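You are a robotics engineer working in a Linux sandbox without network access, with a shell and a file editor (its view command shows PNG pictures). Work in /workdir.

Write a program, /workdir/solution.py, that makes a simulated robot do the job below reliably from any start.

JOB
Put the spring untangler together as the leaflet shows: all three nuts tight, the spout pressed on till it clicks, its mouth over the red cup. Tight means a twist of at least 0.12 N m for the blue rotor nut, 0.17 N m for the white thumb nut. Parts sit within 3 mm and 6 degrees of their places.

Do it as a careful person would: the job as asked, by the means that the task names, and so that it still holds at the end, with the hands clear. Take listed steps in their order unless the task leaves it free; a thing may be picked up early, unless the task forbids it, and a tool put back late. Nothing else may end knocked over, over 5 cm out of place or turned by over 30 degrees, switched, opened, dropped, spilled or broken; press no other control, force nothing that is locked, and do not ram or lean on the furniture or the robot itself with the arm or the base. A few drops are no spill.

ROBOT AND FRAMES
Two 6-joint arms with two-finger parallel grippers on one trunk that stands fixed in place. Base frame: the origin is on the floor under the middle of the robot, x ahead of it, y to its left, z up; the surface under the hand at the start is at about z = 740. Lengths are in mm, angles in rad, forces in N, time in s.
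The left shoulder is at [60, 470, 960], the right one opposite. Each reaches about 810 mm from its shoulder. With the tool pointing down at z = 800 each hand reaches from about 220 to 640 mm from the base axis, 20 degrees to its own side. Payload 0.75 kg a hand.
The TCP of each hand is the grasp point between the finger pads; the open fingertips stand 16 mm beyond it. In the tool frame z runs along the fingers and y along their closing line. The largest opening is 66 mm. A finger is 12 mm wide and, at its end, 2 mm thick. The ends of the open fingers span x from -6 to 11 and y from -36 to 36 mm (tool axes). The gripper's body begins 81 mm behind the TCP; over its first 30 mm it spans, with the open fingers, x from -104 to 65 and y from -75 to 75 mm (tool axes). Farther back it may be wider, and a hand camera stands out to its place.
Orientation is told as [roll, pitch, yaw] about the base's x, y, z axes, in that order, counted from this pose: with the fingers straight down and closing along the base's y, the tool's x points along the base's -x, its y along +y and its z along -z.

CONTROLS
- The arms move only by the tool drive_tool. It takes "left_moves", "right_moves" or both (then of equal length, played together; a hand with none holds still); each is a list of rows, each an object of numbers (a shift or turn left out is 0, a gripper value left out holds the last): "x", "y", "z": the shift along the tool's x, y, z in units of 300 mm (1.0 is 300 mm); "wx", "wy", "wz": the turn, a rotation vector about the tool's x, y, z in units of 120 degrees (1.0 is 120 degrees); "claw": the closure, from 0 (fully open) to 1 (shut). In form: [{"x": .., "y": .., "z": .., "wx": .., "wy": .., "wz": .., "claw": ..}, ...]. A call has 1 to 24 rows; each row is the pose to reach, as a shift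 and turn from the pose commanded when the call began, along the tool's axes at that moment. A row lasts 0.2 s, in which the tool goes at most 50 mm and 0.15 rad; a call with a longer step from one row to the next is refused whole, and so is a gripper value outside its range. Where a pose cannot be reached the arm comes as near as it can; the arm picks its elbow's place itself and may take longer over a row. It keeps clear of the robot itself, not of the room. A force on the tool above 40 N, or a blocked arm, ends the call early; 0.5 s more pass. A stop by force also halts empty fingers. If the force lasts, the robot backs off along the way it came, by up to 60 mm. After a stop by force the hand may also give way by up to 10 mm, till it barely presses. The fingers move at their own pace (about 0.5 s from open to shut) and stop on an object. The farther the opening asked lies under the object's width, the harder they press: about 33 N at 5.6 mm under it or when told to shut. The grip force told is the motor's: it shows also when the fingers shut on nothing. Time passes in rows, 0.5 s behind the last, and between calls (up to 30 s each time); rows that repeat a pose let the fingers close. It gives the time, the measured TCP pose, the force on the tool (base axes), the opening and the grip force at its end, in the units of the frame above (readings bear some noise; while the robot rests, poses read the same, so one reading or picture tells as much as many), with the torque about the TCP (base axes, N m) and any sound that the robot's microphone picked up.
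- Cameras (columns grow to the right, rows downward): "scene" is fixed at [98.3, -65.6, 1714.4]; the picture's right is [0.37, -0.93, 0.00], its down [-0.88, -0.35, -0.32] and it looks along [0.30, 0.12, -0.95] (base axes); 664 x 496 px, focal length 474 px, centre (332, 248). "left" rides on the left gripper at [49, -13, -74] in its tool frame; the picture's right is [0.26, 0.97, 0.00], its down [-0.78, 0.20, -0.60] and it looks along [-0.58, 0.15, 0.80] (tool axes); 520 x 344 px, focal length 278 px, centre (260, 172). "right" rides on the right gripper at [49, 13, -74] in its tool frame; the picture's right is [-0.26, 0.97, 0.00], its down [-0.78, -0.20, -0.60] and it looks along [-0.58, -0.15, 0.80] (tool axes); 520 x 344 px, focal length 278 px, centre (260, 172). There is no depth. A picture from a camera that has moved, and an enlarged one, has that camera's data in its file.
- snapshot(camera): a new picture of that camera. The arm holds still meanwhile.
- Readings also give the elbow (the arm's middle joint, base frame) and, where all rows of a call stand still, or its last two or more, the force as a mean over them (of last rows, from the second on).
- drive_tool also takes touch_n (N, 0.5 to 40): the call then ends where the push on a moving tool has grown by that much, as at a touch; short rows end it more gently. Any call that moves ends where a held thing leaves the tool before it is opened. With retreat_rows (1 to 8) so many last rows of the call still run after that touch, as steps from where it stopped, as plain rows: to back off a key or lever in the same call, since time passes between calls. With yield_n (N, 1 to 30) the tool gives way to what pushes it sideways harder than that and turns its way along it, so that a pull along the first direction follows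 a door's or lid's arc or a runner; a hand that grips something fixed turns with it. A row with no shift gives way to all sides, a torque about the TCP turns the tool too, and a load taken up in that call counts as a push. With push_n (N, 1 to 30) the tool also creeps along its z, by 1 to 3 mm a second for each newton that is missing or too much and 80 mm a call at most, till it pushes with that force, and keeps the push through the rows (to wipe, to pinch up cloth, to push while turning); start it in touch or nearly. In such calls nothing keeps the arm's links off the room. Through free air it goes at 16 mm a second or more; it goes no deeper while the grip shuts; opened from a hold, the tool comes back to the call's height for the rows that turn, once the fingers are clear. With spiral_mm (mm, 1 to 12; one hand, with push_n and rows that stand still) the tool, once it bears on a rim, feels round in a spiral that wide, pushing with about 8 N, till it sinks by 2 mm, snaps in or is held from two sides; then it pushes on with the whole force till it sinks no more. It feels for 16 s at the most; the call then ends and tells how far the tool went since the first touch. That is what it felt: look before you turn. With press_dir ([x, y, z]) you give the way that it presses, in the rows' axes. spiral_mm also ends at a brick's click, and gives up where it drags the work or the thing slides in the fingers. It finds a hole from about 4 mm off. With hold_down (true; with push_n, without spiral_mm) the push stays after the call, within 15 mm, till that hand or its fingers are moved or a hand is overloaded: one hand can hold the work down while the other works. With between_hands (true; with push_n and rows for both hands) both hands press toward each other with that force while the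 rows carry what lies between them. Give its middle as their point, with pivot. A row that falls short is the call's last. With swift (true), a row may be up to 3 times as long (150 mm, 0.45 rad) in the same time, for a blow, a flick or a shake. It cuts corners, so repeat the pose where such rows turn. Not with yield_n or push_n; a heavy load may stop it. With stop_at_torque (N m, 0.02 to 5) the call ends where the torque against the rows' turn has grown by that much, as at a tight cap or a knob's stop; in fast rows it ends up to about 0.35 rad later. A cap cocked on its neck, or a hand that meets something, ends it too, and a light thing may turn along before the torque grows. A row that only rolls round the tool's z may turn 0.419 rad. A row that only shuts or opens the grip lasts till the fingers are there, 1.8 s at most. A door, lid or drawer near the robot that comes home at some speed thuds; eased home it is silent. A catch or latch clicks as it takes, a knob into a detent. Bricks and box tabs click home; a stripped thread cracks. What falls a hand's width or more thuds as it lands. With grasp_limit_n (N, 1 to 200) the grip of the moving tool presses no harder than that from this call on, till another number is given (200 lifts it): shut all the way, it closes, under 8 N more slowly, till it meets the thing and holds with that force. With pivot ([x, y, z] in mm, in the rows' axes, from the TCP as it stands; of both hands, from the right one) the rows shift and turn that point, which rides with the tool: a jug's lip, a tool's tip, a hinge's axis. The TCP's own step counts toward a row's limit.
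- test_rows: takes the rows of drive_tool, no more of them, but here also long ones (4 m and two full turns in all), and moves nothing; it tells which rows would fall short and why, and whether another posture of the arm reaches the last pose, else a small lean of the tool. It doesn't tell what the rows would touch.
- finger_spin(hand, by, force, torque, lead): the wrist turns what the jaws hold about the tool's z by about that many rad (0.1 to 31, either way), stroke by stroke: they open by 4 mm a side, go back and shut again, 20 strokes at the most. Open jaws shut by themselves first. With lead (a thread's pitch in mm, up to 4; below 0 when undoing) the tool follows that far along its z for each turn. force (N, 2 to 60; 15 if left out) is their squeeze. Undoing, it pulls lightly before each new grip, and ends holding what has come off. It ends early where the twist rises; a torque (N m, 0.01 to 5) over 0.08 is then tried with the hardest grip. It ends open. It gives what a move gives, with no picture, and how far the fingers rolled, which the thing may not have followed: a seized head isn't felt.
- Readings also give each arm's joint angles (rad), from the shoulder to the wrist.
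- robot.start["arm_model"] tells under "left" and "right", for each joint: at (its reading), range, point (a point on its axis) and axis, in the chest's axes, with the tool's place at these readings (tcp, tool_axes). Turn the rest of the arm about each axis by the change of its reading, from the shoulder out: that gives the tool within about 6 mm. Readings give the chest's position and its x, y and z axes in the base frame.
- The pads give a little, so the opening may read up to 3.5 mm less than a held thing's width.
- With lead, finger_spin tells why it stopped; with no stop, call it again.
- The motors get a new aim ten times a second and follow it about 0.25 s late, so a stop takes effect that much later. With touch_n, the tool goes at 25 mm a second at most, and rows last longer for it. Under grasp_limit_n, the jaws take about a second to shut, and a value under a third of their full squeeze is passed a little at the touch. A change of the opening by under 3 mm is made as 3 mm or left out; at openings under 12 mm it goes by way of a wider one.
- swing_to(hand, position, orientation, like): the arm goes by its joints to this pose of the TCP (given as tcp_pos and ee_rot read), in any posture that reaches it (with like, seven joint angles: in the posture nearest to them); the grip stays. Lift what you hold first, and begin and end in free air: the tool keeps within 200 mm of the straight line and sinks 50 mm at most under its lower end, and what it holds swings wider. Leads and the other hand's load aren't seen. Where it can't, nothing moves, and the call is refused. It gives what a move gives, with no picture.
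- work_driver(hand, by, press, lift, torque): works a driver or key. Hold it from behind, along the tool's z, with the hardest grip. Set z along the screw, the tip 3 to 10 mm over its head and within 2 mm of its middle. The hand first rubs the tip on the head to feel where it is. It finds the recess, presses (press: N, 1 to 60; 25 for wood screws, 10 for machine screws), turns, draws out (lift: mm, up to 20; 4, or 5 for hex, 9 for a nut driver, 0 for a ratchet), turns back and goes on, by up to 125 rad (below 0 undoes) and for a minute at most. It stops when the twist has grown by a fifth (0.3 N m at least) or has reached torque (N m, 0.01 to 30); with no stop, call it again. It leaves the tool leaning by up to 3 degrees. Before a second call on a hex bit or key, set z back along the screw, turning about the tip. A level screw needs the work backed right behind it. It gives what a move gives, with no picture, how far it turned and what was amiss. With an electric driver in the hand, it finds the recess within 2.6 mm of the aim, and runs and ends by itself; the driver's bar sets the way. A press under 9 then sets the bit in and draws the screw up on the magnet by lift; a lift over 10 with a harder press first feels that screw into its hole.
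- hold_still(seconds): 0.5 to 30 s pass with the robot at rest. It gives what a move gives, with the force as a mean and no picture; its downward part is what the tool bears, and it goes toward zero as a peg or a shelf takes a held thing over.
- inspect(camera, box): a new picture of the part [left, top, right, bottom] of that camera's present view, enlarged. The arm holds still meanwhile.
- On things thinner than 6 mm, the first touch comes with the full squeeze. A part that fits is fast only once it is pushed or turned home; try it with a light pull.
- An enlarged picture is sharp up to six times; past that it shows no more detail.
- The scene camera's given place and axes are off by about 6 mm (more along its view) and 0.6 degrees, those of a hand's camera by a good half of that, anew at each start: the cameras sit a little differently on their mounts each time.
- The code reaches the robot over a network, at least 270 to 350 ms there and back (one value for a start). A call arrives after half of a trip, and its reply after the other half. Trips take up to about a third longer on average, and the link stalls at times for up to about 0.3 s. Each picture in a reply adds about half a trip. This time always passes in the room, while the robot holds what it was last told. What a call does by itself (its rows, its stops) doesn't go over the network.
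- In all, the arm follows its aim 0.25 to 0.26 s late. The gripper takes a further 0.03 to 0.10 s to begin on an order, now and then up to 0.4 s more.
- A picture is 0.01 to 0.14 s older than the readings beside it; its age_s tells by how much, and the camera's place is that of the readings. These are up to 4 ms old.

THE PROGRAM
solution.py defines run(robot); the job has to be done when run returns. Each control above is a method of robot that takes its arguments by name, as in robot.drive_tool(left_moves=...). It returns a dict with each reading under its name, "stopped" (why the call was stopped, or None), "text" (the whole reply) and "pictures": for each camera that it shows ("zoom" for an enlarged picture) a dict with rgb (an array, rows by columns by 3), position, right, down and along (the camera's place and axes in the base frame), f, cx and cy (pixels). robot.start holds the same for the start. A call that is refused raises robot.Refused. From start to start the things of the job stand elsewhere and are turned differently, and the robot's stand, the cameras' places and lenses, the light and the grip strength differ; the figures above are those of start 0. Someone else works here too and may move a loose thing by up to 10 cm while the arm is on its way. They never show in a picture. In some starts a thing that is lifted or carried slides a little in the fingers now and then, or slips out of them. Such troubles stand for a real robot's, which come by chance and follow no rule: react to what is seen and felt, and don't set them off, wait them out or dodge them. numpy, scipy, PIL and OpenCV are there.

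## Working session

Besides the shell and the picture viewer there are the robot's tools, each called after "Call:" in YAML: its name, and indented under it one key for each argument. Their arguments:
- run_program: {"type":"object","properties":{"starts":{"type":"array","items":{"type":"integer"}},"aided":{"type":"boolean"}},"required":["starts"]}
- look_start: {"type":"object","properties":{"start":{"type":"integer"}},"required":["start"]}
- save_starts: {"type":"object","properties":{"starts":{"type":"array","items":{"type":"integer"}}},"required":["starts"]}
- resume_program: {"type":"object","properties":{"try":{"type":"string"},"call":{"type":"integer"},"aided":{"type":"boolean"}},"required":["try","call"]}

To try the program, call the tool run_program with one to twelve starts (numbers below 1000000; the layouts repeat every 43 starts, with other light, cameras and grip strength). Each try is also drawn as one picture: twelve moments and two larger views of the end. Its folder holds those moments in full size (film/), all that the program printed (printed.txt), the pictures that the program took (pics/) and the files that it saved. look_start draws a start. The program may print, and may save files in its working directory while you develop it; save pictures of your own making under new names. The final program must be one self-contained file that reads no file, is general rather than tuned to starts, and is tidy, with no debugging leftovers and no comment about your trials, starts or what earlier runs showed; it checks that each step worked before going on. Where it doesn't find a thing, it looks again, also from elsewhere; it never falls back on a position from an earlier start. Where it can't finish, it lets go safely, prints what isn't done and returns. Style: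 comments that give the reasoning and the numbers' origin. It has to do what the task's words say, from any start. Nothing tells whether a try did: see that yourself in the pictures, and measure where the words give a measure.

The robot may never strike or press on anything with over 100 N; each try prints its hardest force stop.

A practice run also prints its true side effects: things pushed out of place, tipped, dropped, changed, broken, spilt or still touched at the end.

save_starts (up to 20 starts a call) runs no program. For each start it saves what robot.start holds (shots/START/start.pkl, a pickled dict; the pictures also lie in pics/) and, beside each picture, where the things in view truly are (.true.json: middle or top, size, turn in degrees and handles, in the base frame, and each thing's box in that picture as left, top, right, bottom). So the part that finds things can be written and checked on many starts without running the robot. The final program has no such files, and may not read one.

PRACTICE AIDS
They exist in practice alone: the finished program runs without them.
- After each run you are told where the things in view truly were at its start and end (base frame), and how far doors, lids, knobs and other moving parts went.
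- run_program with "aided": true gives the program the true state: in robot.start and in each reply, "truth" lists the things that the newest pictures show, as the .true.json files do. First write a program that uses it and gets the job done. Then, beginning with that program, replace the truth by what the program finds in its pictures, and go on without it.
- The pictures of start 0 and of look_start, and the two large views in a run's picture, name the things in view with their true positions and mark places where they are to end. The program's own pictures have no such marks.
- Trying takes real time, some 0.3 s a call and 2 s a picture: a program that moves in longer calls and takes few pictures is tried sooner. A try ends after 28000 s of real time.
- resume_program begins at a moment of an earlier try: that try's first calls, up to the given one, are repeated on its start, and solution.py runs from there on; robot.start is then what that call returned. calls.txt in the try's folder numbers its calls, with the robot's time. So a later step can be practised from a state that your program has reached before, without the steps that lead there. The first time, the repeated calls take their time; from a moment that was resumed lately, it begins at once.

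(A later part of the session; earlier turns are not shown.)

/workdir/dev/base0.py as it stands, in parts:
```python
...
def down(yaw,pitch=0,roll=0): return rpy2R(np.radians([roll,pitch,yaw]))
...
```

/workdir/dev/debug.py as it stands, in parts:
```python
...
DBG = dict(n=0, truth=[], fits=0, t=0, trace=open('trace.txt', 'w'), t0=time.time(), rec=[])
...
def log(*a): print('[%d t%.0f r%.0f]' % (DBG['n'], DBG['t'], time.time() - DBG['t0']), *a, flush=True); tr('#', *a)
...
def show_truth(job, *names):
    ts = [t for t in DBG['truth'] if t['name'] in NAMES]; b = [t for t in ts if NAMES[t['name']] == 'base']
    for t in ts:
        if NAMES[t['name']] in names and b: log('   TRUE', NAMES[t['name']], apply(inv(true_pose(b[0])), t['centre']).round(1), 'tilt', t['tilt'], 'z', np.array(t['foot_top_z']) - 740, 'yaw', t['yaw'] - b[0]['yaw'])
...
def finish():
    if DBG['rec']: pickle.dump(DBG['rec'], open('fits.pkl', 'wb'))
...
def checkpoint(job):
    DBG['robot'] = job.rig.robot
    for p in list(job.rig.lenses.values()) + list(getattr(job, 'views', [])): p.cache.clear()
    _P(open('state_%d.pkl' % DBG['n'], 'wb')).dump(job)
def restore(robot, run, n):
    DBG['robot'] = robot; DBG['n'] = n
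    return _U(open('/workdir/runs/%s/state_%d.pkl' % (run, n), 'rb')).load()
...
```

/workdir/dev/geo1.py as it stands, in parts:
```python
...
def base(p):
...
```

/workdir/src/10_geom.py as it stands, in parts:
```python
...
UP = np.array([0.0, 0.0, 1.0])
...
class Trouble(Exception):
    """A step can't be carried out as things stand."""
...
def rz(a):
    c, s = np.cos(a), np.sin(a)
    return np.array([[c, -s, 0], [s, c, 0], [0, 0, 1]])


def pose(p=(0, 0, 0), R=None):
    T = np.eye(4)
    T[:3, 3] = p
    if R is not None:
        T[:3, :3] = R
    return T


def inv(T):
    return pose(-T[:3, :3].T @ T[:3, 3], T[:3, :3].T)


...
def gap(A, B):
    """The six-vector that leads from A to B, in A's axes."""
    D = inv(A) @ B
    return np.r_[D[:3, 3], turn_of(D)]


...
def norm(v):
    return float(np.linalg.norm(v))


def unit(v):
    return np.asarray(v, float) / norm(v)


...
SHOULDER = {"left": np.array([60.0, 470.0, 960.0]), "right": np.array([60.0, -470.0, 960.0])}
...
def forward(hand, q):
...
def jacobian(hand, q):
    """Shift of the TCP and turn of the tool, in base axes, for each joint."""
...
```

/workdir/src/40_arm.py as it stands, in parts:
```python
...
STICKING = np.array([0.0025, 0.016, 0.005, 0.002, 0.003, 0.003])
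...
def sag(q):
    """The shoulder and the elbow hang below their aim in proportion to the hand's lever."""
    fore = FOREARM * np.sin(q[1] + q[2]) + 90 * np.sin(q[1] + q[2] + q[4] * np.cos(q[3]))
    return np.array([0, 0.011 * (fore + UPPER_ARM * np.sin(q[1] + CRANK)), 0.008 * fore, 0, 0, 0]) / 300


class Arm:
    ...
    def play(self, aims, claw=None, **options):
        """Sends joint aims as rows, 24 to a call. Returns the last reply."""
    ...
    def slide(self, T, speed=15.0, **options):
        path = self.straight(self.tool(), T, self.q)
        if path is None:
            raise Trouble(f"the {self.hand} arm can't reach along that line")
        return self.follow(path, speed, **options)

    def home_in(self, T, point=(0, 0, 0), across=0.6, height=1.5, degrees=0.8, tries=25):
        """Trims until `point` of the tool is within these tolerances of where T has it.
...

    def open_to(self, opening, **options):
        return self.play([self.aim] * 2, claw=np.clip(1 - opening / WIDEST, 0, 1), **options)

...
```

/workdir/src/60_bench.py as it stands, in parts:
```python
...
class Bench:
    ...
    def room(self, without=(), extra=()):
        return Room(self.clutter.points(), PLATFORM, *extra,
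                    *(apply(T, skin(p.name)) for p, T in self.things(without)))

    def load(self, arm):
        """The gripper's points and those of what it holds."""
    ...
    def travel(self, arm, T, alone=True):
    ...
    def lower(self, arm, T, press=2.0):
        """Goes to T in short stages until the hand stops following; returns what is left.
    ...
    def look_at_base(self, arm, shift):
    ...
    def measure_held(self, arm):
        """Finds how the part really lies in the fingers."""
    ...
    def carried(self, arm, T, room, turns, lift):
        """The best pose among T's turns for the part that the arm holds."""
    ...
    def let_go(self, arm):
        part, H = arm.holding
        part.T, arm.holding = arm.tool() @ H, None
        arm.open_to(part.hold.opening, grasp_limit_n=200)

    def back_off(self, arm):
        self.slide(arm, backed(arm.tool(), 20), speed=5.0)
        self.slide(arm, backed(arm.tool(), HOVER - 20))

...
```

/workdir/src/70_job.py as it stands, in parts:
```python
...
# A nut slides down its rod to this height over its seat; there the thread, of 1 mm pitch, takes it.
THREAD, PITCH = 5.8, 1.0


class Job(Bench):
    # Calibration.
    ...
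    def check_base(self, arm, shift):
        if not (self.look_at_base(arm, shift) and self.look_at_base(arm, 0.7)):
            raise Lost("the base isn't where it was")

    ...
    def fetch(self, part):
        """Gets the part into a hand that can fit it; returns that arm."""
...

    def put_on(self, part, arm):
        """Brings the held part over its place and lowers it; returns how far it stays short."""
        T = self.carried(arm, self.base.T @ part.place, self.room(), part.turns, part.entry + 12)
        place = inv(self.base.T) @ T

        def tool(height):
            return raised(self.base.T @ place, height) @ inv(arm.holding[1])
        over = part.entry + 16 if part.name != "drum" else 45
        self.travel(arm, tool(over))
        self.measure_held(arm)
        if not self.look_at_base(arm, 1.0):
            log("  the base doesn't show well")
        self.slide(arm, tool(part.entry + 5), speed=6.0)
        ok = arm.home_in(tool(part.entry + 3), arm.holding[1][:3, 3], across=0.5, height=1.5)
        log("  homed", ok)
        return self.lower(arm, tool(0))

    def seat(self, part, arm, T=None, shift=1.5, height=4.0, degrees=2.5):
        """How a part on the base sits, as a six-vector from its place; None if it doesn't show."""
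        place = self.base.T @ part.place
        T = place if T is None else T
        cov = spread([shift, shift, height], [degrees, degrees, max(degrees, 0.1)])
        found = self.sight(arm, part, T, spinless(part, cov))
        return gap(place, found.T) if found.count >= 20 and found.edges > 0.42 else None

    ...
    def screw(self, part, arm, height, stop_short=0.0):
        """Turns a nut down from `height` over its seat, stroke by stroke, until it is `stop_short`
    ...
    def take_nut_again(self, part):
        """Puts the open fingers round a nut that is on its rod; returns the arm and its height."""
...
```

```bash
cd /workdir && cat dev/debug.py dev/exp3.py dev/exp4.py dev/lib.py dev/sh.py dev/tr.sh build.sh
```

```text
# ============================================================ development only
import pickle, time, os, sys, traceback
np.set_printoptions(suppress=True, linewidth=200, precision=2)
NAMES = {'untangler base': 'base', 'orange rotor': 'rotor', 'clear drum': 'drum', 'black drum lid': 'lid', 'red catch cup': 'cup',
         'yellow funnel': 'funnel', 'blue rotor nut': 'blue nut', 'white thumb nut': 'white nut', 'grey outlet spout': 'spout', 'peg board': 'board'}
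DBG = dict(n=0, truth=[], fits=0, t=0, trace=open('trace.txt', 'w'), t0=time.time(), rec=[])
def tr(*a): print('[%d]' % DBG['n'], *a, file=DBG['trace'], flush=True)
def log(*a): print('[%d t%.0f r%.0f]' % (DBG['n'], DBG['t'], time.time() - DBG['t0']), *a, flush=True); tr('#', *a)
_call = Rig.call
def call(self, name, **k):
    r = _call(self, name, **k); DBG['n'] += 1; DBG['t'] = r.get('t', DBG['t'])
    if r.get('truth'): DBG['truth'] = r['truth']
    for h, a in self.arms.items():
        if h + '_moves' in k or k.get('hand') == h:
            T = a.tool(); tr(name[:5], h[0], len(k.get(h + '_moves', [])), T[:3, 3].round(1), 'F', a.force, 'M', a.torque, 'o', a.opening, r.get(h + '_finger_force'),
                             {x: y for x, y in k.items() if 'moves' not in x} or '', r['stopped'] or '')
    head = r['text'].split('\nt:')[0] if not r['text'].startswith('t:') else ''
    extra = [l for l in r['text'].split('\n') if not l.startswith(('t:', 'left', 'right', 'chest', 'truth', 'taken')) and 'times;' not in l and l.strip()]
    if extra and name not in ('snapshot', 'inspect'): tr('   TEXT', ' | '.join(extra)[:600])
    return r
Rig.call = call
_fit = fit
def fit(pictures, body, prior, cov, others=(), **k):
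    t0 = time.time(); f = _fit(pictures, body, prior, cov, others, **k); p = pictures[0]
    name = next((n for n, s in SHAPES.items() if s is body[0][0]), 'fingers')
    if DBG.get('quiet'): return f
    g = gap(prior, f.T); DBG['fits'] += 1
    tr('   fit', name, p.camera, 'f%d' % p.f, 'e%.2f p%.2f n%d' % (f.edges, f.paint, f.count), g[:3], g[3:] / DEG, f.T[:3, 3], '%.1fs' % (time.time() - t0))
    im = p.rgb.copy()
    for u in Sight(p, body, f.T, others).uv.round().astype(int): im[u[1], u[0]] = (255, 0, 255)
    os.makedirs('fits', exist_ok=True); cv2.imwrite('fits/%04d_%s.jpg' % (DBG['n'], name.replace(' ', '')), im[..., ::-1], [1, 92])
    if DBG.get('keep') and name not in ('fingers',):
        import copy; q = copy.copy(p); q.cache = {}; nm = {id(s): n for n, s in SHAPES.items()}
        q = dict(q.__dict__); q['blinds'] = [(nm.get(id(s), p.opening), A) for s, A in p.blinds]
        DBG['rec'].append((DBG['n'], name, q, [(nm[id(s)], A) for s, A in body], f.T, prior, cov, [(nm[id(s)], A) for s, A in others]))
    return f
def true_pose(t):
    name = NAMES[t['name']]; R = rz(t['yaw'] * DEG)
    if name == 'base': return pose(np.array([*t['centre'][:2], 740]) - R @ [34, 0, 0], R)
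    return pose((*t['centre'][:2], t['foot_top_z'][0]), R)
def show_truth(job, *names):
    ts = [t for t in DBG['truth'] if t['name'] in NAMES]; b = [t for t in ts if NAMES[t['name']] == 'base']
    for t in ts:
        if NAMES[t['name']] in names and b: log('   TRUE', NAMES[t['name']], apply(inv(true_pose(b[0])), t['centre']).round(1), 'tilt', t['tilt'], 'z', np.array(t['foot_top_z']) - 740, 'yaw', t['yaw'] - b[0]['yaw'])
def stub_survey(job):
    for arm in job.arms.values(): arm.follow(np.linspace(arm.q, arm.joints(PARKED[arm.hand]), 8)[1:])
    p = job.rig.snapshot('scene'); truth = [t for t in DBG['truth'] if t['name'] in NAMES]; job.clutter.carve(p)
    job.base.T = true_pose([t for t in truth if NAMES[t['name']] == 'base'][0]); B0 = job.base.T
    z = job.rig.close_up('scene', apply(B0, skin('base')[::50]), 20)
    f = fit([z], alone('base'), B0, seen_from(z.told, B0, 6, .6) + spread(1, 1)); job.clutter.explain(apply(B0, skin('base')))
    wide = job.calibrate([(z, inv(z.pose) @ f.T, f.information)]); job.rig.place(p); job.clutter = Clutter()
    for w in [p] + wide: job.clutter.carve(w); w.cache.clear()
    E = job.base.T @ inv(B0)
    for t in truth:
        if NAMES[t['name']] in ('base', 'spout'): continue
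        part = next(q for q in job.parts + [job.board] if q.name == NAMES[t['name']] and q.T is None); part.T = levelled(part.name, E @ true_pose(t))
    for q, T in job.things(): job.clutter.explain(apply(T, skin(q.name)))
def draw_map(job, name):
    im = np.zeros((620, 1120, 3), np.uint8); P = job.room().tree.data[1:]; P = P[np.argsort(P[:, 2])]
    u, v = (520 - P[:, 1]).astype(int).clip(0, 1117), (760 - P[:, 0]).astype(int).clip(0, 617)
    c = cv2.applyColorMap(((P[:, 2] - 740).clip(0, 255)).astype(np.uint8)[:, None], cv2.COLORMAP_TURBO)[:, 0]
    for a, b in product((0, 1, 2), repeat=2): im[v + a, u + b] = c
    cv2.imwrite(name, im)
def finish():
    if DBG['rec']: pickle.dump(DBG['rec'], open('fits.pkl', 'wb'))
class _P(pickle.Pickler):
    def persistent_id(self, o):
        if o is DBG.get('robot'): return ('robot',)
        if isinstance(o, type) and globals().get(o.__name__) is o and o.__module__ == Job.__module__: return ('g', o.__name__)
        if isinstance(o, Shape): return next((('shape', n) for n, s in SHAPES.items() if s is o), None)
        if isinstance(o, Hold): return next((('hold', n, i) for n, hs in HOLDS.items() for i, h in enumerate(hs) if h is o), None)
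class _U(pickle.Unpickler):
    def persistent_load(self, k):
        return DBG['robot'] if k[0] == 'robot' else globals()[k[1]] if k[0] == 'g' else SHAPES[k[1]] if k[0] == 'shape' else HOLDS[k[1]][min(k[2], len(HOLDS[k[1]]) - 1)]
def checkpoint(job):
    DBG['robot'] = job.rig.robot
    for p in list(job.rig.lenses.values()) + list(getattr(job, 'views', [])): p.cache.clear()
    _P(open('state_%d.pkl' % DBG['n'], 'wb')).dump(job)
def restore(robot, run, n):
    DBG['robot'] = robot; DBG['n'] = n
    return _U(open('/workdir/runs/%s/state_%d.pkl' % (run, n), 'rb')).load()
DBG['homes'] = []
_home, _play = Arm.home_in, Arm.play
def play(self, aims, *a, **k):
    q, aim = self.q.copy(), self.aim.copy(); r = _play(self, aims, *a, **k)
    if DBG.get('homing') is not None: DBG['homing'].append((q, aim, self.aim.copy(), self.q.copy()))
    return r
def home_in(self, T, *a, **k):
    DBG['homing'] = []; ok = _home(self, T, *a, **k)
    DBG['homes'].append((DBG['n'], self.hand, self.joints(T, self.q), ok, a, k, DBG['homing'])); tr('   home', ok, len(DBG['homing'])); DBG['homing'] = None
    pickle.dump(DBG['homes'], open('homes.pkl', 'wb')); return ok
Arm.play, Arm.home_in = play, home_in
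DBG['moves'] = []
_follow = Arm.follow
def follow(self, path, *a, **k):
    q0, aim0 = self.q.copy(), self.aim.copy(); r = _follow(self, path, *a, **k)
    DBG['moves'].append((DBG['n'], self.hand, q0, aim0, np.array(path), self.aim.copy(), self.q.copy(), r['stopped'], sys._getframe(1).f_code.co_name, sys._getframe(3).f_code.co_name))
    pickle.dump(DBG['moves'], open('moves.pkl', 'wb')); return r
Arm.follow = follow
def run(robot):
    job = restore(robot, '017_start4', 504); arm = job.arms['left']; a, b = job.parts[4:6]; DBG['keep'] = True
    def done(part, arm):
        job.back_off(arm); job.check_base(arm, 2); log('  sits', job.seat(part, arm)); part.fitted = True;  show_truth(job, part.name, 'lid'); checkpoint(job)
    try:
        log(job.screw(a, arm, THREAD, 0.8)); done(a, arm)
        arm = job.fetch(b); log('short', job.put_on(b, arm)); checkpoint(job); log(job.screw(b, arm, THREAD)); done(b, arm)
        for p in (a, b):
            arm, h = job.take_nut_again(p); log('height', h); log(job.screw(p, arm, h)); done(p, arm)
        for part in job.parts[6:7] + job.parts[8:]:
            log('==', part.name); arm = job.fetch(part)
            log('  held', gap(inv(part.hold.G), arm.holding[1]))
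            left = job.put_on(part, arm); log('  short by', left); job.let_go(arm); done(part, arm)
    except Exception: traceback.print_exc(file=sys.stdout)
    finish()
def run(robot):
    rig = Rig(robot); rng = np.random.default_rng(1); rec = []
    for arm in rig.arms.values(): arm.follow(np.linspace(arm.q, arm.joints(PARKED[arm.hand]), 8)[1:])
    for arm in rig.arms.values():
        s = MIRROR[arm.hand]
        def step(d, n=1, tag=''):
            q, aim = arm.q.copy(), arm.aim.copy(); arm.play(list(np.linspace(aim, aim + d, n + 1)[1:])); rec.append((arm.hand, tag, q, aim, arm.aim.copy(), arm.q.copy()))
        for r, a, z in ((420, 0.7, 960), (545, 0.75, 950), (500, 0.25, 900), (350, 0.3, 860)):
            T = pose((60 + r * np.cos(a), -s * (470 - r * np.sin(a)), z), rz(rng.uniform(-1, 1)) @ DOWN)
            if s > 0 and z < 940: T[2, 3] = 930
            arm.follow(np.linspace(arm.q, arm.joints(T), 8)[1:])
            band = np.array([.004, .017, .008, .004, .006, .005])
            for sg in (1, -1, 1, -1):
                step(sg * (2 * band + 0.02) * (1, 1, -1, 1, 1, 1), 4, 'edge')
            step(band * (1, 1, -1, 1, 1, 1), 1, 'centre')
            for k in range(2): step(np.zeros(6), 1, 'null')
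            for k in range(4): step(np.array([0, 0.02 if k == 0 else 0.006, 0, 0, 0, 0]), 2, 'down')
            step(np.array([0, -0.052, 0, 0, 0, 0]), 3, 'up'); step(np.array([0, 0.052, 0, 0, 0, 0]), 3, 'down2'); step(np.array([0, -0.052, 0, 0, 0, 0]), 3, 'up')
        arm.follow(np.linspace(arm.q, arm.joints(PARKED[arm.hand]), 8)[1:])
    pickle.dump(rec, open('rec.pkl', 'wb'))
import glob, pickle, time, sys
for f in sorted(glob.glob('/workdir/src/*.py')): exec(compile(open(f).read(),f,'exec'))
np.set_printoptions(suppress=True,linewidth=200,precision=2)
def drawfit(pic,body,T,others=(),im=None,col=(255,0,255),k=1):
    s=Sight(pic,body,T,others)
    if im is None: im=cv2.resize(pic.rgb,None,fx=k,fy=k,interpolation=cv2.INTER_CUBIC)
    for u in s.uv:
        x,y=((u+.5)*k-.5).round().astype(int); im[y:y+k,x:x+k]=col
    return im
def sheet(ims,name='/workdir/pics/a.png',c=3):
    h=max(i.shape[0] for i in ims); w=max(i.shape[1] for i in ims); M=np.zeros((h*((len(ims)+c-1)//c),w*c,3),np.uint8)
    for j,i in enumerate(ims): M[(j//c)*h:(j//c)*h+i.shape[0],(j%c)*w:(j%c)*w+i.shape[1]]=i
    cv2.imwrite(name,M[...,::-1])
def truebase(t):
    R=rz(t['yaw']*DEG); return pose(np.array([*t['centre'][:2],740])-R@[34,0,0],R)
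def logged(builder):
    calls=[]; orig={n:getattr(Shape,n) for n in ('circle','line','cone')}
    def mk(n):
        def f(self,*a,**k): calls.append((n,a,k)); return orig[n](self,*a,**k)
        return f
    for n in orig: setattr(Shape,n,mk(n))
    try: s=builder()
    finally:
        for n in orig: setattr(Shape,n,orig[n])
    return s,calls
def prim_params(calls):
    out=[]
    for i,(n,a,k) in enumerate(calls):
        if n=='circle': out+=[(i,'z'),(i,'r'),(i,'x')]
        elif n=='line': out+=[(i,'z'),(i,'n')]
        elif k.get('outline',True): out+=[(i,'r'),(i,'x'),(i,'y')]
    return out
def rebuild(s0,calls,params,th):
    """same point counts as s0, displaced"""
    import copy
    s=copy.copy(s0); P=[]; limbs=[]; d={p:t for p,t in zip(params,th)}
    for i,(n,a,k) in enumerate(calls):
        g=lambda c: d.get((i,c),0.)
        t=Shape(); getattr(t,n)(*a,**k)
        if n=='circle':
            c=np.array(a[:3],float); P.append(c+(t.points-c)*(1+g('r')/a[3])+[g('x'),0,g('z')])
        elif n=='line':
            nn=np.cross(t.tangents[0],UP); P.append(t.points+g('z')*UP+g('n')*nn)
        elif t.limbs:
            x,y,z0,z1,r0,r1=t.limbs[0]; limbs.append((x+g('x'),y+g('y'),z0,z1,r0+g('r'),r1+g('r')))
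    s.points=np.vstack(P); s.limbs=limbs
    return s
def plot(series,w=300,h=240,title=''):
    im=np.full((h,w,3),255,np.uint8); X=np.concatenate([s[0] for s in series]); Y=np.concatenate([s[1] for s in series])
    f=lambda x,y:(int(10+(x-X.min())/(np.ptp(X)+1e-9)*(w-20)),int(h-10-(y-Y.min())/(np.ptp(Y)+1e-9)*(h-30)))
    cv2.line(im,f(X.min(),0),f(X.max(),0),(200,200,200)); cv2.line(im,f(0,Y.min()),f(0,Y.max()),(200,200,200))
    for s,c in zip(series,[(255,0,0),(0,160,0),(0,0,255),(0,170,170),(200,0,200),(0,0,0)]*3):
        for x,y in zip(*s): cv2.circle(im,f(x,y),2,c,-1)
    cv2.putText(im,'%s x%.0f..%.0f y%.1f..%.1f'%(title,X.min(),X.max(),Y.min(),Y.max()),(3,12),0,.4,(0,0,0)); return im
import sys,glob,cv2,numpy as np
# usage: sh.py run cols scale pattern... 
run=sorted(glob.glob('/workdir/runs/%s*'%sys.argv[1]))[-1]; c=int(sys.argv[2]); k=float(sys.argv[3]); fs=[]
for p in sys.argv[4:]: fs+=sorted(glob.glob(run+'/'+p))
ims=[cv2.resize(cv2.imread(f),None,fx=k,fy=k,interpolation=cv2.INTER_AREA) for f in fs]
h=max(i.shape[0] for i in ims); w=max(i.shape[1] for i in ims); M=np.zeros((h*((len(ims)+c-1)//c),w*c,3),np.uint8)
for j,(i,f) in enumerate(zip(ims,fs)):
    cv2.putText(i,f.split('/')[-1][:-4],(3,12),0,.45,(0,255,255)); M[(j//c)*h:(j//c)*h+i.shape[0],(j%c)*w:(j%c)*w+i.shape[1]]=i
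cv2.imwrite('/workdir/pics/a.png',M); print(len(fs),M.shape)
#!/bin/bash
# tr.sh run from to [every]
awk -F'[][]' -v a=$2 -v b=$3 '($2>=a && $2<=b)' /workdir/runs/$1*/trace.txt | sed "s/drive //; s/grasp_limit_n/g/; s/stop_at_torque/st/; s/the torque grew.*/TQ/; s/  */ /g; s/\[ /[/g" | grep -v TEXT | cut -c1-170 | awk -v n=${4:-1} 'NR%n==0 || n==1'
#!/bin/bash
# build.sh [exp file]  -> solution.py (with debug hooks when an experiment is given)
cd /workdir; cat src/*.py > solution.py
if [ -n "$1" ]; then cat dev/debug.py "$@" >> solution.py; fi
python3 -m py_compile solution.py && wc -l solution.py
```

```bash
cd /workdir && cat > dev/an3.py <<'E'
exec(open('/workdir/dev/lib.py').read())
np.set_printoptions(precision=1, floatmode='fixed')
for run in ('021_start4','021_start8'):
    rec=pickle.load(open('runs/%s/rec.pkl'%run,'rb'))
    for i,(h,tag,q,aim,aim2,q2) in enumerate(rec):
        if run=='021_start8' and i>=28: break
        if run=='021_start4' and (i//14) not in (0,1,5): continue
        if i%14==0: print(run,h,'q',np.round(q,2).tolist(),'sag',sag(q)*1e3)
        d=forward(h,q2)[:3,3]-forward(h,q)[:3,3]
        r=unit((forward(h,q)[:3,3]-SHOULDER[h])*(1,1,0))
        print('  %-6s'%tag,'daim',(aim2-aim)*1e3,'dq',(q2-q)*1e3,'q-aim',(q2-aim2)*1e3,'d r/t/z',np.array([d@r,d@np.cross(UP,r),d[2]]))
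E
python3 dev/an3.py | sed 's/  */ /g'
```

```text
021_start4 left q [0.7, 0.25, 1.59, 0.0, 1.31, 0.71] sag [ 0.0 15.4 7.7 0.0 0.0 0.0]
 edge daim [ 28.0 54.0 -36.0 28.0 32.0 30.0] dq [ 34.3 55.3 -42.1 21.0 28.4 38.5] q-aim [-0.6 9.8 10.8 -6.4 -3.6 -4.4] d r/t/z [ 5.3 -18.6 -11.2]
 edge daim [-28.0 -54.0 36.0 -28.0 -32.0 -30.0] dq [-22.9 -31.9 27.7 -20.1 -26.0 -23.4] q-aim [ 4.5 31.9 2.4 1.5 2.4 2.2] d r/t/z [-2.5 13.6 5.5]
 edge daim [ 28.0 54.0 -36.0 28.0 32.0 30.0] dq [ 21.7 33.8 -29.5 19.4 28.0 25.4] q-aim [-1.8 11.7 8.9 -7.1 -1.6 -2.4] d r/t/z [ 2.2 -13.0 -5.8]
 edge daim [-28.0 -54.0 36.0 -28.0 -32.0 -30.0] dq [-27.7 -32.3 27.3 -15.7 -26.4 -23.3] q-aim [-1.5 33.4 0.2 5.2 4.0 4.3] d r/t/z [-2.3 14.8 5.8]
 centre daim [ 4.0 17.0 -8.0 4.0 6.0 5.0] dq [ 6.0 0.3 -0.4 -2.0 -0.7 5.6] q-aim [ 0.5 16.7 7.8 -0.8 -2.7 4.8] d r/t/z [ 0.2 -2.1 0.0]
 null daim [0.0 0.0 0.0 0.0 0.0 0.0] dq [-0.0 -0.4 0.9 0.0 -0.5 -0.0] q-aim [ 0.5 16.3 8.7 -0.8 -3.2 4.8] d r/t/z [-0.1 0.0 -0.1]
 null daim [0.0 0.0 0.0 0.0 0.0 0.0] dq [ 0.2 -0.2 0.6 0.0 -0.4 0.1] q-aim [ 0.6 16.2 9.3 -0.8 -3.6 4.9] d r/t/z [-0.1 -0.1 -0.1]
 down daim [ 0.0 20.0 0.0 0.0 0.0 0.0] dq [ 0.6 7.4 0.9 -0.4 1.5 1.6] q-aim [ 1.2 3.6 10.2 -1.3 -2.1 6.5] d r/t/z [-0.7 -0.2 -3.4]
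 down daim [0.0 6.0 0.0 0.0 0.0 0.0] dq [-0.1 11.7 -1.3 -0.2 7.3 -1.4] q-aim [ 1.1 9.3 8.9 -1.5 5.2 5.1] d r/t/z [-1.3 0.1 -4.5]
 down daim [0.0 6.0 0.0 0.0 0.0 0.0] dq [-0.4 2.9 -1.3 1.5 -3.0 -0.7] q-aim [0.7 6.2 7.6 0.0 2.2 4.3] d r/t/z [ 0.9 -0.1 -0.9]
 down daim [0.0 6.0 0.0 0.0 0.0 0.0] dq [-0.7 5.8 1.2 3.4 -3.3 -1.8] q-aim [ 0.0 6.0 8.8 3.5 -1.0 2.6] d r/t/z [ 0.2 -0.4 -2.8]
 up daim [ 0.0 -52.0 0.0 0.0 0.0 0.0] dq [ -0.3 -23.6 -0.7 -4.8 2.9 0.5] q-aim [-0.3 34.3 8.1 -1.3 1.9 3.0] d r/t/z [ 0.0 1.1 10.2]
 down2 daim [ 0.0 52.0 0.0 0.0 0.0 0.0] dq [ 0.3 22.0 -1.2 1.3 -3.1 0.6] q-aim [ 0.1 4.3 7.0 0.0 -1.2 3.6] d r/t/z [ 0.6 -0.4 -9.0]
 up daim [ 0.0 -52.0 0.0 0.0 0.0 0.0] dq [ -1.6 -18.4 2.1 0.9 -2.0 -1.4] q-aim [-1.5 37.9 9.0 0.9 -3.2 2.2] d r/t/z [0.1 0.5 7.2]
021_start4 left q [0.75, 0.74, 0.81, -0.0, 1.6, 1.65] sag [ 0.0 20.0 8.0 0.0 0.0 0.0]
 edge daim [ 28.0 54.0 -36.0 28.0 32.0 30.0] dq [ 29.1 48.6 -31.7 25.2 26.7 31.2] q-aim [-1.2 9.6 15.0 -1.8 -4.0 -2.9] d r/t/z [ -0.5 -20.9 -16.9]
 edge daim [-28.0 -54.0 36.0 -28.0 -32.0 -30.0] dq [-27.5 -20.1 26.6 -21.5 -29.3 -29.6] q-aim [-0.7 43.5 5.6 4.6 -1.3 -2.5] d r/t/z [ 0.7 19.3 2.9]
 edge daim [ 28.0 54.0 -36.0 28.0 32.0 30.0] dq [ 27.1 18.7 -23.8 17.4 26.3 30.2] q-aim [-1.6 8.2 17.8 -6.0 -7.0 -2.4] d r/t/z [ -1.3 -18.2 -3.0]
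 edge daim [-28.0 -54.0 36.0 -28.0 -32.0 -30.0] dq [-25.9 -14.7 7.3 -19.6 -16.7 -30.0] q-aim [ 0.4 47.5 -10.9 2.4 8.3 -2.4] d r/t/z [ 2.0 18.1 5.7]
 centre daim [ 4.0 17.0 -8.0 4.0 6.0 5.0] dq [ 2.1 0.4 2.9 -1.9 -3.1 2.1] q-aim [-1.4 30.9 -0.0 -3.5 -0.8 -5.2] d r/t/z [ 0.0 -0.8 -1.1]
 null daim [0.0 0.0 0.0 0.0 0.0 0.0] dq [ 0.1 -0.4 0.8 0.0 -0.4 0.1] q-aim [-1.3 30.5 0.8 -3.5 -1.2 -5.1] d r/t/z [-0.1 -0.1 0.0]
 null daim [0.0 0.0 0.0 0.0 0.0 0.0] dq [ 0.1 -0.4 0.8 0.0 -0.4 0.1] q-aim [-1.2 30.1 1.5 -3.5 -1.5 -5.0] d r/t/z [-0.1 -0.1 0.0]
 down daim [ 0.0 20.0 0.0 0.0 0.0 0.0] dq [0.7 2.7 1.8 4.4 0.2 0.7] q-aim [-0.5 12.8 3.3 0.9 -1.4 -4.3] d r/t/z [-0.5 -1.3 -2.0]
 down daim [0.0 6.0 0.0 0.0 0.0 0.0] dq [-0.1 -0.8 12.5 0.2 -9.7 -0.1] q-aim [ -0.6 6.0 15.8 1.1 -11.1 -4.4] d r/t/z [-0.6 0.0 -3.3]
 down daim [0.0 6.0 0.0 0.0 0.0 0.0] dq [ -0.0 15.3 -15.4 -0.4 19.2 0.0] q-aim [-0.6 15.3 0.4 0.6 8.1 -4.4] d r/t/z [-1.2 0.1 -3.7]
 down daim [0.0 6.0 0.0 0.0 0.0 0.0] dq [-0.2 1.5 0.7 1.6 -7.4 -0.3] q-aim [-0.9 10.8 1.2 2.2 0.7 -4.7] d r/t/z [ 1.3 -0.2 -1.1]
 up daim [ 0.0 -52.0 0.0 0.0 0.0 0.0] dq [ 0.4 -26.5 13.4 -0.5 -5.9 1.4] q-aim [-0.5 36.3 14.5 1.7 -5.2 -3.3] d r/t/z [-0.7 -0.1 10.5]
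 down2 daim [ 0.0 52.0 0.0 0.0 0.0 0.0] dq [ 0.2 24.4 2.2 -2.8 0.8 -0.8] q-aim [-0.3 8.7 16.7 -1.1 -4.4 -4.1] d r/t/z [ -1.4 0.5 -13.9]
 up daim [ 0.0 -52.0 0.0 0.0 0.0 0.0] dq [ -0.5 -18.2 -7.5 2.3 4.4 1.4] q-aim [-0.8 42.5 9.3 1.2 -0.1 -2.6] d r/t/z [ 1.3 -0.2 12.1]
021_start4 right q [0.75, 0.73, 0.84, 0.0, 1.58, 0.9] sag [ 0.0 19.9 8.0 0.0 0.0 0.0]
 edge daim [ 28.0 54.0 -36.0 28.0 32.0 30.0] dq [ 30.6 54.6 -51.0 18.6 38.6 28.5] q-aim [-1.7 3.6 19.3 -5.4 -5.5 -0.8] d r/t/z [ 0.9 20.3 -14.4]
 edge daim [-28.0 -54.0 36.0 -28.0 -32.0 -30.0] dq [-28.1 -9.4 10.0 -19.6 -20.6 -32.2] q-aim [-1.9 48.2 -6.7 3.0 5.8 -3.0] d r/t/z [ 2.0 -19.3 2.0]
 edge daim [ 28.0 54.0 -36.0 28.0 32.0 30.0] dq [ 28.2 16.0 -12.4 22.7 18.9 30.2] q-aim [-1.7 10.2 16.9 -2.3 -7.3 -2.8] d r/t/z [-2.1 19.9 -4.9]
 edge daim [-28.0 -54.0 36.0 -28.0 -32.0 -30.0] dq [-26.5 -23.4 22.3 -25.7 -22.5 -28.6] q-aim [-0.2 40.7 3.3 0.1 2.2 -1.4] d r/t/z [ 0.3 -19.6 6.0]
 centre daim [ 4.0 17.0 -8.0 4.0 6.0 5.0] dq [-0.1 0.3 -0.6 0.6 -0.5 -0.1] q-aim [-4.3 24.0 10.7 -3.3 -4.3 -6.5] d r/t/z [0.2 0.1 0.0]
 null daim [0.0 0.0 0.0 0.0 0.0 0.0] dq [ 0.5 -0.7 0.7 -0.8 -0.6 0.5] q-aim [-3.8 23.3 11.4 -4.1 -4.8 -5.9] d r/t/z [-0.0 0.1 0.2]
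 null daim [0.0 0.0 0.0 0.0 0.0 0.0] dq [ 0.0 -0.0 -0.3 -0.0 0.3 -0.0] q-aim [-3.8 23.3 11.0 -4.1 -4.5 -5.9] d r/t/z [ 0.0 -0.0 0.1]
 down daim [ 0.0 20.0 0.0 0.0 0.0 0.0] dq [0.0 0.8 0.2 2.4 0.9 0.0] q-aim [-3.7 4.1 11.2 -1.7 -3.7 -5.9] d r/t/z [-0.2 0.5 -0.5]
 down daim [0.0 6.0 0.0 0.0 0.0 0.0] dq [-0.2 0.2 13.4 0.5 -9.4 -0.3] q-aim [ -4.0 -1.7 24.7 -1.2 -13.1 -6.2] d r/t/z [-0.8 -0.0 -4.1]
 down daim [0.0 6.0 0.0 0.0 0.0 0.0] dq [ 0.8 20.1 -15.4 -0.9 17.4 1.3] q-aim [-3.2 12.4 9.3 -2.2 4.4 -4.9] d r/t/z [-1.0 0.3 -6.3]
 down daim [0.0 6.0 0.0 0.0 0.0 0.0] dq [ 0.2 0.3 5.7 -0.4 -8.8 -0.8] q-aim [-3.0 6.7 15.0 -2.5 -4.4 -5.6] d r/t/z [ 0.6 0.0 -1.9]
 up daim [ 0.0 -52.0 0.0 0.0 0.0 0.0] dq [ -0.2 -12.9 -8.5 1.7 11.3 0.0] q-aim [-3.2 45.8 6.5 -0.9 6.8 -5.6] d r/t/z [-0.1 0.2 9.6]
 down2 daim [ 0.0 52.0 0.0 0.0 0.0 0.0] dq [ 0.1 8.3 10.2 2.6 -15.2 1.0] q-aim [-3.1 2.0 16.7 1.7 -8.4 -4.6] d r/t/z [ 0.7 0.6 -7.6]
 up daim [ 0.0 -52.0 0.0 0.0 0.0 0.0] dq [ -0.4 -11.5 -3.3 -2.6 11.5 -1.3] q-aim [-3.5 42.6 13.4 -0.9 3.2 -5.9] d r/t/z [-1.3 -0.7 7.3]
021_start8 left q [0.7, 0.24, 1.6, 0.0, 1.31, 0.71] sag [ 0.0 15.4 7.7 0.0 0.0 0.0]
 edge daim [ 28.0 54.0 -36.0 28.0 32.0 30.0] dq [ 30.6 58.3 -36.4 25.8 24.9 34.4] q-aim [-3.6 6.9 18.8 -0.6 -5.0 -7.1] d r/t/z [ 4.4 -17.9 -14.0]
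 edge daim [-28.0 -54.0 36.0 -28.0 -32.0 -30.0] dq [-25.6 -24.8 16.5 -23.7 -22.9 -21.1] q-aim [-1.2 36.2 -0.7 3.7 4.2 1.8] d r/t/z [-0.1 15.4 5.6]
 edge daim [ 28.0 54.0 -36.0 28.0 32.0 30.0] dq [ 23.2 25.2 -19.0 22.2 22.1 19.2] q-aim [-6.0 7.3 16.3 -2.1 -5.7 -9.0] d r/t/z [ 0.4 -14.2 -5.1]
 edge daim [-28.0 -54.0 36.0 -28.0 -32.0 -30.0] dq [-23.3 -25.1 16.5 -21.3 -21.7 -19.5] q-aim [-1.3 36.2 -3.2 4.5 4.6 1.6] d r/t/z [-0.3 14.0 5.8]
 centre daim [ 4.0 17.0 -8.0 4.0 6.0 5.0] dq [ 0.5 -1.3 4.0 -2.2 -2.1 1.1] q-aim [-4.8 17.9 8.8 -1.7 -3.5 -2.3] d r/t/z [-0.7 0.2 -0.6]
 null daim [0.0 0.0 0.0 0.0 0.0 0.0] dq [ 0.2 -0.2 0.4 0.0 -0.1 0.2] q-aim [-4.6 17.7 9.2 -1.7 -3.7 -2.2] d r/t/z [-0.1 -0.1 0.0]
 null daim [0.0 0.0 0.0 0.0 0.0 0.0] dq [-0.5 -0.7 0.7 1.5 -1.3 -0.9] q-aim [-5.1 16.9 9.9 -0.1 -5.0 -3.1] d r/t/z [ 0.1 -0.1 0.1]
 down daim [ 0.0 20.0 0.0 0.0 0.0 0.0] dq [-0.5 7.5 -0.2 0.9 1.3 -0.9] q-aim [-5.6 4.4 9.7 0.8 -3.7 -4.0] d r/t/z [-0.3 0.0 -3.1]
 down daim [0.0 6.0 0.0 0.0 0.0 0.0] dq [ 0.5 9.5 0.7 -1.3 1.7 2.6] q-aim [-5.1 7.9 10.4 -0.5 -2.0 -1.3] d r/t/z [-0.7 0.1 -4.2]
 down daim [0.0 6.0 0.0 0.0 0.0 0.0] dq [ 0.0 2.7 0.8 -0.2 -0.8 0.0] q-aim [-5.1 4.7 11.3 -0.7 -2.7 -1.3] d r/t/z [-0.1 0.0 -1.4]
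 down daim [0.0 6.0 0.0 0.0 0.0 0.0] dq [ 1.8 7.3 -0.6 -0.3 0.4 1.7] q-aim [-3.3 5.9 10.7 -1.0 -2.4 0.4] d r/t/z [-0.1 -0.7 -2.9]
 up daim [ 0.0 -52.0 0.0 0.0 0.0 0.0] dq [ 0.5 -21.7 0.6 4.0 1.5 -0.2] q-aim [-2.8 36.2 11.3 3.0 -0.9 0.3] d r/t/z [-0.1 -1.0 9.0]
 down2 daim [ 0.0 52.0 0.0 0.0 0.0 0.0] dq [-0.3 21.8 -2.4 -0.3 -0.2 -0.6] q-aim [-3.1 6.0 8.8 2.7 -1.1 -0.4] d r/t/z [ 0.4 0.2 -8.5]
 up daim [ 0.0 -52.0 0.0 0.0 0.0 0.0] dq [ 0.6 -22.6 0.6 -0.3 0.8 1.2] q-aim [-2.4 35.4 9.4 2.4 -0.3 0.8] d r/t/z [ 0.1 -0.2 9.4]
021_start8 left q [0.74, 0.73, 0.83, 0.0, 1.59, 1.65] sag [ 0.0 20.0 8.0 0.0 0.0 0.0]
 edge daim [ 28.0 54.0 -36.0 28.0 32.0 30.0] dq [ 33.4 52.4 -34.5 20.7 29.0 36.4] q-aim [-2.3 5.9 24.0 -2.3 -7.2 0.2] d r/t/z [ -0.5 -22.3 -18.1]
 edge daim [-28.0 -54.0 36.0 -28.0 -32.0 -30.0] dq [-24.6 -25.3 33.2 -22.1 -35.7 -29.6] q-aim [ 1.1 34.6 21.2 3.6 -10.9 0.6] d r/t/z [ 0.8 17.8 3.7]
 edge daim [ 28.0 54.0 -36.0 28.0 32.0 30.0] dq [ 22.3 20.4 -28.4 23.5 31.5 27.3] q-aim [ -4.7 1.0 28.8 -0.9 -11.3 -2.2] d r/t/z [ -1.4 -16.8 -2.5]
 edge daim [-28.0 -54.0 36.0 -28.0 -32.0 -30.0] dq [-20.8 -15.7 13.4 -22.4 -20.4 -24.8] q-aim [ 2.5 39.3 6.2 4.7 0.3 3.0] d r/t/z [ 1.6 15.8 4.4]
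 centre daim [ 4.0 17.0 -8.0 4.0 6.0 5.0] dq [-0.3 0.0 2.6 -0.0 -2.6 -0.3] q-aim [-1.8 22.4 16.8 0.7 -8.3 -2.3] d r/t/z [ 0.0 0.1 -0.8]
 null daim [0.0 0.0 0.0 0.0 0.0 0.0] dq [ 0.1 -0.4 0.8 0.0 -0.3 0.1] q-aim [-1.6 22.0 17.5 0.7 -8.7 -2.1] d r/t/z [-0.1 -0.1 -0.0]
 null daim [0.0 0.0 0.0 0.0 0.0 0.0] dq [ 0.1 -0.4 0.4 0.0 -0.0 0.1] q-aim [-1.5 21.6 18.0 0.7 -8.7 -2.0] d r/t/z [-0.1 -0.1 0.1]
 down daim [ 0.0 20.0 0.0 0.0 0.0 0.0] dq [ 0.3 5.8 0.2 -1.3 2.1 0.3] q-aim [-1.2 7.3 18.2 -0.6 -6.5 -1.7] d r/t/z [-0.6 0.1 -3.2]
 down daim [0.0 6.0 0.0 0.0 0.0 0.0] dq [-0.0 6.9 0.1 0.7 0.9 -0.0] q-aim [-1.2 8.3 18.3 0.1 -5.6 -1.7] d r/t/z [-0.4 -0.1 -3.8]
 down daim [0.0 6.0 0.0 0.0 0.0 0.0] dq [-0.5 4.9 2.1 0.4 -2.1 -0.6] q-aim [-1.8 7.1 20.5 0.5 -7.7 -2.3] d r/t/z [-0.2 0.2 -3.3]
 down daim [0.0 6.0 0.0 0.0 0.0 0.0] dq [ 0.5 6.3 -7.9 -0.6 5.6 0.5] q-aim [-1.3 7.5 12.5 -0.1 -2.0 -1.7] d r/t/z [ 0.3 -0.1 -1.1]
 up daim [ 0.0 -52.0 0.0 0.0 0.0 0.0] dq [ 0.5 -16.3 -4.8 -0.4 4.1 0.4] q-aim [-0.8 43.2 7.7 -0.6 2.1 -1.3] d r/t/z [ 0.7 -0.2 10.3]
 down2 daim [ 0.0 52.0 0.0 0.0 0.0 0.0] dq [-0.5 13.2 8.6 1.0 -9.9 -0.5] q-aim [-1.3 4.5 16.3 0.4 -7.8 -1.8] d r/t/z [-0.2 0.1 -9.8]
 up daim [ 0.0 -52.0 0.0 0.0 0.0 0.0] dq [ 0.8 -19.2 6.8 -1.0 0.5 0.8] q-aim [-0.5 37.2 23.1 -0.6 -7.3 -1.0] d r/t/z [-0.9 -0.3 8.5]
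```

```bash
cd /workdir && ls runs | tail -22 | tr '\n' ' ' && cat > dev/an4.py <<'E'
exec(open('/workdir/dev/lib.py').read())
import re
np.set_printoptions(precision=3)
for run in ('021_start4','021_start8'):
    rec=pickle.load(open('runs/%s/rec.pkl'%run,'rb'))
    L=[l for l in open('runs/%s/trace.txt'%run) if ' F [' in l]
    P=[];W=[]
    for l in L:
        v=[np.array(x.split(),float) for x in re.findall(r'\[([^\]]*)\]',l)[1:4]]; P.append(v[0]); W.append(np.r_[v[1],v[2]*1000])
    P=np.array(P); k=0; out={'left':[], 'right':[]}
    for h,tag,q,aim,aim2,q2 in rec:
        p=forward(h,q2)[:3,3]
        while norm(P[k]-p)>0.12: k+=1
        tau=jacobian(h,q2).T@W[k]/1000; k+=1
        out[h].append((tau,q2-aim2,q2))
    for h,o in out.items():
        tau,lag,q=(np.array(x) for x in zip(*o)); S=np.array([sag(x) for x in q])
        for j in range(6):
            A=np.c_[tau[:,j],np.ones(len(q))] if j not in (1,2) else np.c_[tau[:,j],np.ones(len(q)),S[:,j]]
            c=np.linalg.lstsq(A,lag[:,j],rcond=None)[0]
            print(run,h,j,'K=%.1f'%(1/c[0]),c[1:]*[1000,1][:len(c)-1],'res %.1f'%(1e3*np.std(lag[:,j]-A@c)),'lagstd %.1f'%(1e3*lag[:,j].std()),'tau mean %.2f std %.2f'%(tau[:,j].mean(),tau[:,j].std()))
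E
python3 dev/an4.py
```

```text
005_start1 006_start1 007_start1 008_start1 009_start1 010_start1 010_start4 010_start8 011_start1 011_start4 012_start4 013_start1 013_start4 014_start4 015_start4 016_start4 017_start4 018_start4 019_start4 020_start4 021_start4 021_start8 021_start4 left 0 K=-6367.3 [-0.662] res 1.5 lagstd 1.5 tau mean 0.06 std 0.26
021_start4 left 1 K=678.3 [-5.167  1.39 ] res 13.0 lagstd 13.6 tau mean -0.04 std 0.79
021_start4 left 2 K=599.7 [-2.522  1.448] res 4.4 lagstd 5.5 tau mean -0.32 std 1.93
021_start4 left 3 K=158.3 [-1.057] res 2.6 lagstd 2.7 tau mean 0.02 std 0.13
021_start4 left 4 K=-1467.8 [-1.3] res 3.6 lagstd 3.7 tau mean -0.27 std 1.47
021_start4 left 5 K=47.3 [0.24] res 3.6 lagstd 3.6 tau mean -0.00 std 0.02
021_start4 right 0 K=621.2 [-3.392] res 2.1 lagstd 2.1 tau mean -0.08 std 0.25
021_start4 right 1 K=172.9 [-2.091  1.09 ] res 12.7 lagstd 14.0 tau mean 0.18 std 0.85
021_start4 right 2 K=428.0 [-30.081   5.151] res 5.2 lagstd 6.7 tau mean 0.22 std 1.80
021_start4 right 3 K=597.6 [-1.081] res 2.6 lagstd 2.6 tau mean -0.04 std 0.11
021_start4 right 4 K=-692.8 [-1.343] res 4.0 lagstd 4.4 tau mean 0.05 std 1.33
021_start4 right 5 K=30.1 [-3.642] res 3.0 lagstd 3.1 tau mean -0.00 std 0.03
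021_start8 left 0 K=3240.0 [-2.517] res 2.1 lagstd 2.1 tau mean -0.01 std 0.23
021_start8 left 1 K=340.2 [2.357 0.869] res 12.9 lagstd 13.3 tau mean 0.17 std 0.66
021_start8 left 2 K=437.7 [-23.864   4.695] res 5.1 lagstd 6.9 tau mean 0.14 std 1.73
021_start8 left 3 K=245.6 [-0.565] res 2.4 lagstd 2.4 tau mean -0.02 std 0.10
021_start8 left 4 K=-997.7 [-2.57] res 4.0 lagstd 4.2 tau mean -0.01 std 1.33
021_start8 left 5 K=40.2 [-0.757] res 2.8 lagstd 2.9 tau mean -0.01 std 0.03
021_start8 right 0 K=1031.7 [-1.821] res 2.1 lagstd 2.2 tau mean -0.03 std 0.27
021_start8 right 1 K=339.9 [-0.714  1.219] res 13.6 lagstd 14.3 tau mean 0.19 std 0.66
021_start8 right 2 K=386.0 [21.438 -2.228] res 4.5 lagstd 6.4 tau mean 0.12 std 1.77
021_start8 right 3 K=435.6 [-2.172] res 2.0 lagstd 2.0 tau mean -0.03 std 0.13
021_start8 right 4 K=-626.6 [1.576] res 3.6 lagstd 4.2 tau mean 0.05 std 1.40
021_start8 right 5 K=21.0 [-1.538] res 2.7 lagstd 2.9 tau mean -0.01 std 0.02
```

```bash
cd /workdir && python3 - <<'E'
import re
p='src/40_arm.py'; s=open(p).read()
s=s.replace('''    def open_to(self, opening, **options):''','''    def dip(self, depth):
        """Lowers the tool by the shoulder alone, which keeps it best on its line, until it has
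        sunk by `depth` or bears on something with about 3 N. Tells whether it got down."""
        lever, goal = -jacobian(self.hand, self.q)[2, 1], self.tool()[2, 3] - depth
        aim, stalls = self.aim.copy(), 0
        aim[1] = max(aim[1], (self.q - sag(self.q) + 0.6 * STICKING)[1])
        while self.tool()[2, 3] > goal and stalls < 3:
            before, aim = self.tool()[2, 3], aim + [0, 2.5 / lever, 0, 0, 0, 0]
            if self.play([(self.aim + aim) / 2, aim])["stopped"]:
                return False
            stalls = stalls + 1 if before - self.tool()[2, 3] < 0.9 else 0
        return stalls < 3

    def open_to(self, opening, **options):''')
open(p,'w').write(s)
p='src/70_job.py'; s=open(p).read()
a=s.index('    def put_on'); b=s.index('    def seat(')
s=s[:a]+'''    def put_on(self, part, arm, depth=0.0):
        """Brings the held part over its place and lowers it to `depth` above that.

        The hand strays by up to 1.5 mm on its way down, more than the holes allow. So where the
        part comes to rest too high, it is lifted a little and tried again, later also round about.
        """
        T = self.carried(arm, self.base.T @ part.place, self.room(), part.turns, part.entry + 12)
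        place = inv(self.base.T) @ T

        def tool(height, aside=np.zeros(3)):
            return pose(aside + height * UP) @ self.base.T @ place @ inv(arm.holding[1])

        def height():
            return (arm.tool() @ arm.holding[1] - self.base.T @ place)[2, 3]
        self.travel(arm, tool(part.entry + 16 if part.name != "drum" else 45))
        rest = part.entry
        for k, aside in enumerate(PECKS):
            if k % 3 == 0:
                self.measure_held(arm)
                self.look_at_base(arm, 1.0)
            self.slide(arm, tool(rest + 4), speed=6.0)
            ok = arm.home_in(tool(rest + 2.5, aside), arm.holding[1][:3, 3], across=0.5, height=1.5, degrees=1.2,
                        tries=10)
            e0 = gap(self.base.T @ place, arm.tool() @ arm.holding[1])
            ok2 = arm.dip(height() - max(rest - 3, depth + 1))
            e1 = gap(self.base.T @ place, arm.tool() @ arm.holding[1])
            if ok2:
                self.lower(arm, tool(depth))
            rest = height()
            log("  peck", ok, e0[:3], ok2, e1[:3], gap(self.base.T @ place, arm.tool() @ arm.holding[1])[:3])
            if rest < depth + 2.2:
                return rest
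        self.slide(arm, tool(part.entry + 16), speed=6.0)
        raise Trouble(f"the {part.name} doesn't go on")

'''+s[b:]
s=s.replace('''THREAD, PITCH = 5.8, 1.0
''','''THREAD, PITCH = 5.8, 1.0
# Where a part is tried, round the place that the pictures give for it.
PECKS = [np.zeros(3)] * 4 + [rz(2.4 * k) @ (0.7 + 0.1 * k, 0, 0) for k in range(8)]
''')
open(p,'w').write(s)
E
cat > dev/exp3.py <<'E'
def run(robot):
    job = restore(robot, '020_start4', 527); arm = job.arms['left']; a, b = job.parts[4:6]; DBG['keep'] = True
    def done(part, arm):
        job.back_off(arm); job.check_base(arm, 2); log('  sits', job.seat(part, arm)); part.fitted = True;  show_truth(job, part.name, 'lid'); checkpoint(job)
    try:
        arm = job.fetch(b); log('short', job.put_on(b, arm, THREAD)); checkpoint(job); log(job.screw(b, arm, THREAD)); done(b, arm)
        for p in (a, b):
            arm, h = job.take_nut_again(p); log('height', h); log(job.screw(p, arm, h)); done(p, arm)
        for part in job.parts[6:7] + job.parts[8:]:
            log('==', part.name); arm = job.fetch(part)
            log('  held', gap(inv(part.hold.G), arm.holding[1]))
            left = job.put_on(part, arm); log('  short by', left); job.let_go(arm); done(part, arm)
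    except Exception: traceback.print_exc(file=sys.stdout)
    finish()
E
./build.sh dev/exp3.py
```

```text
2116 solution.py
```

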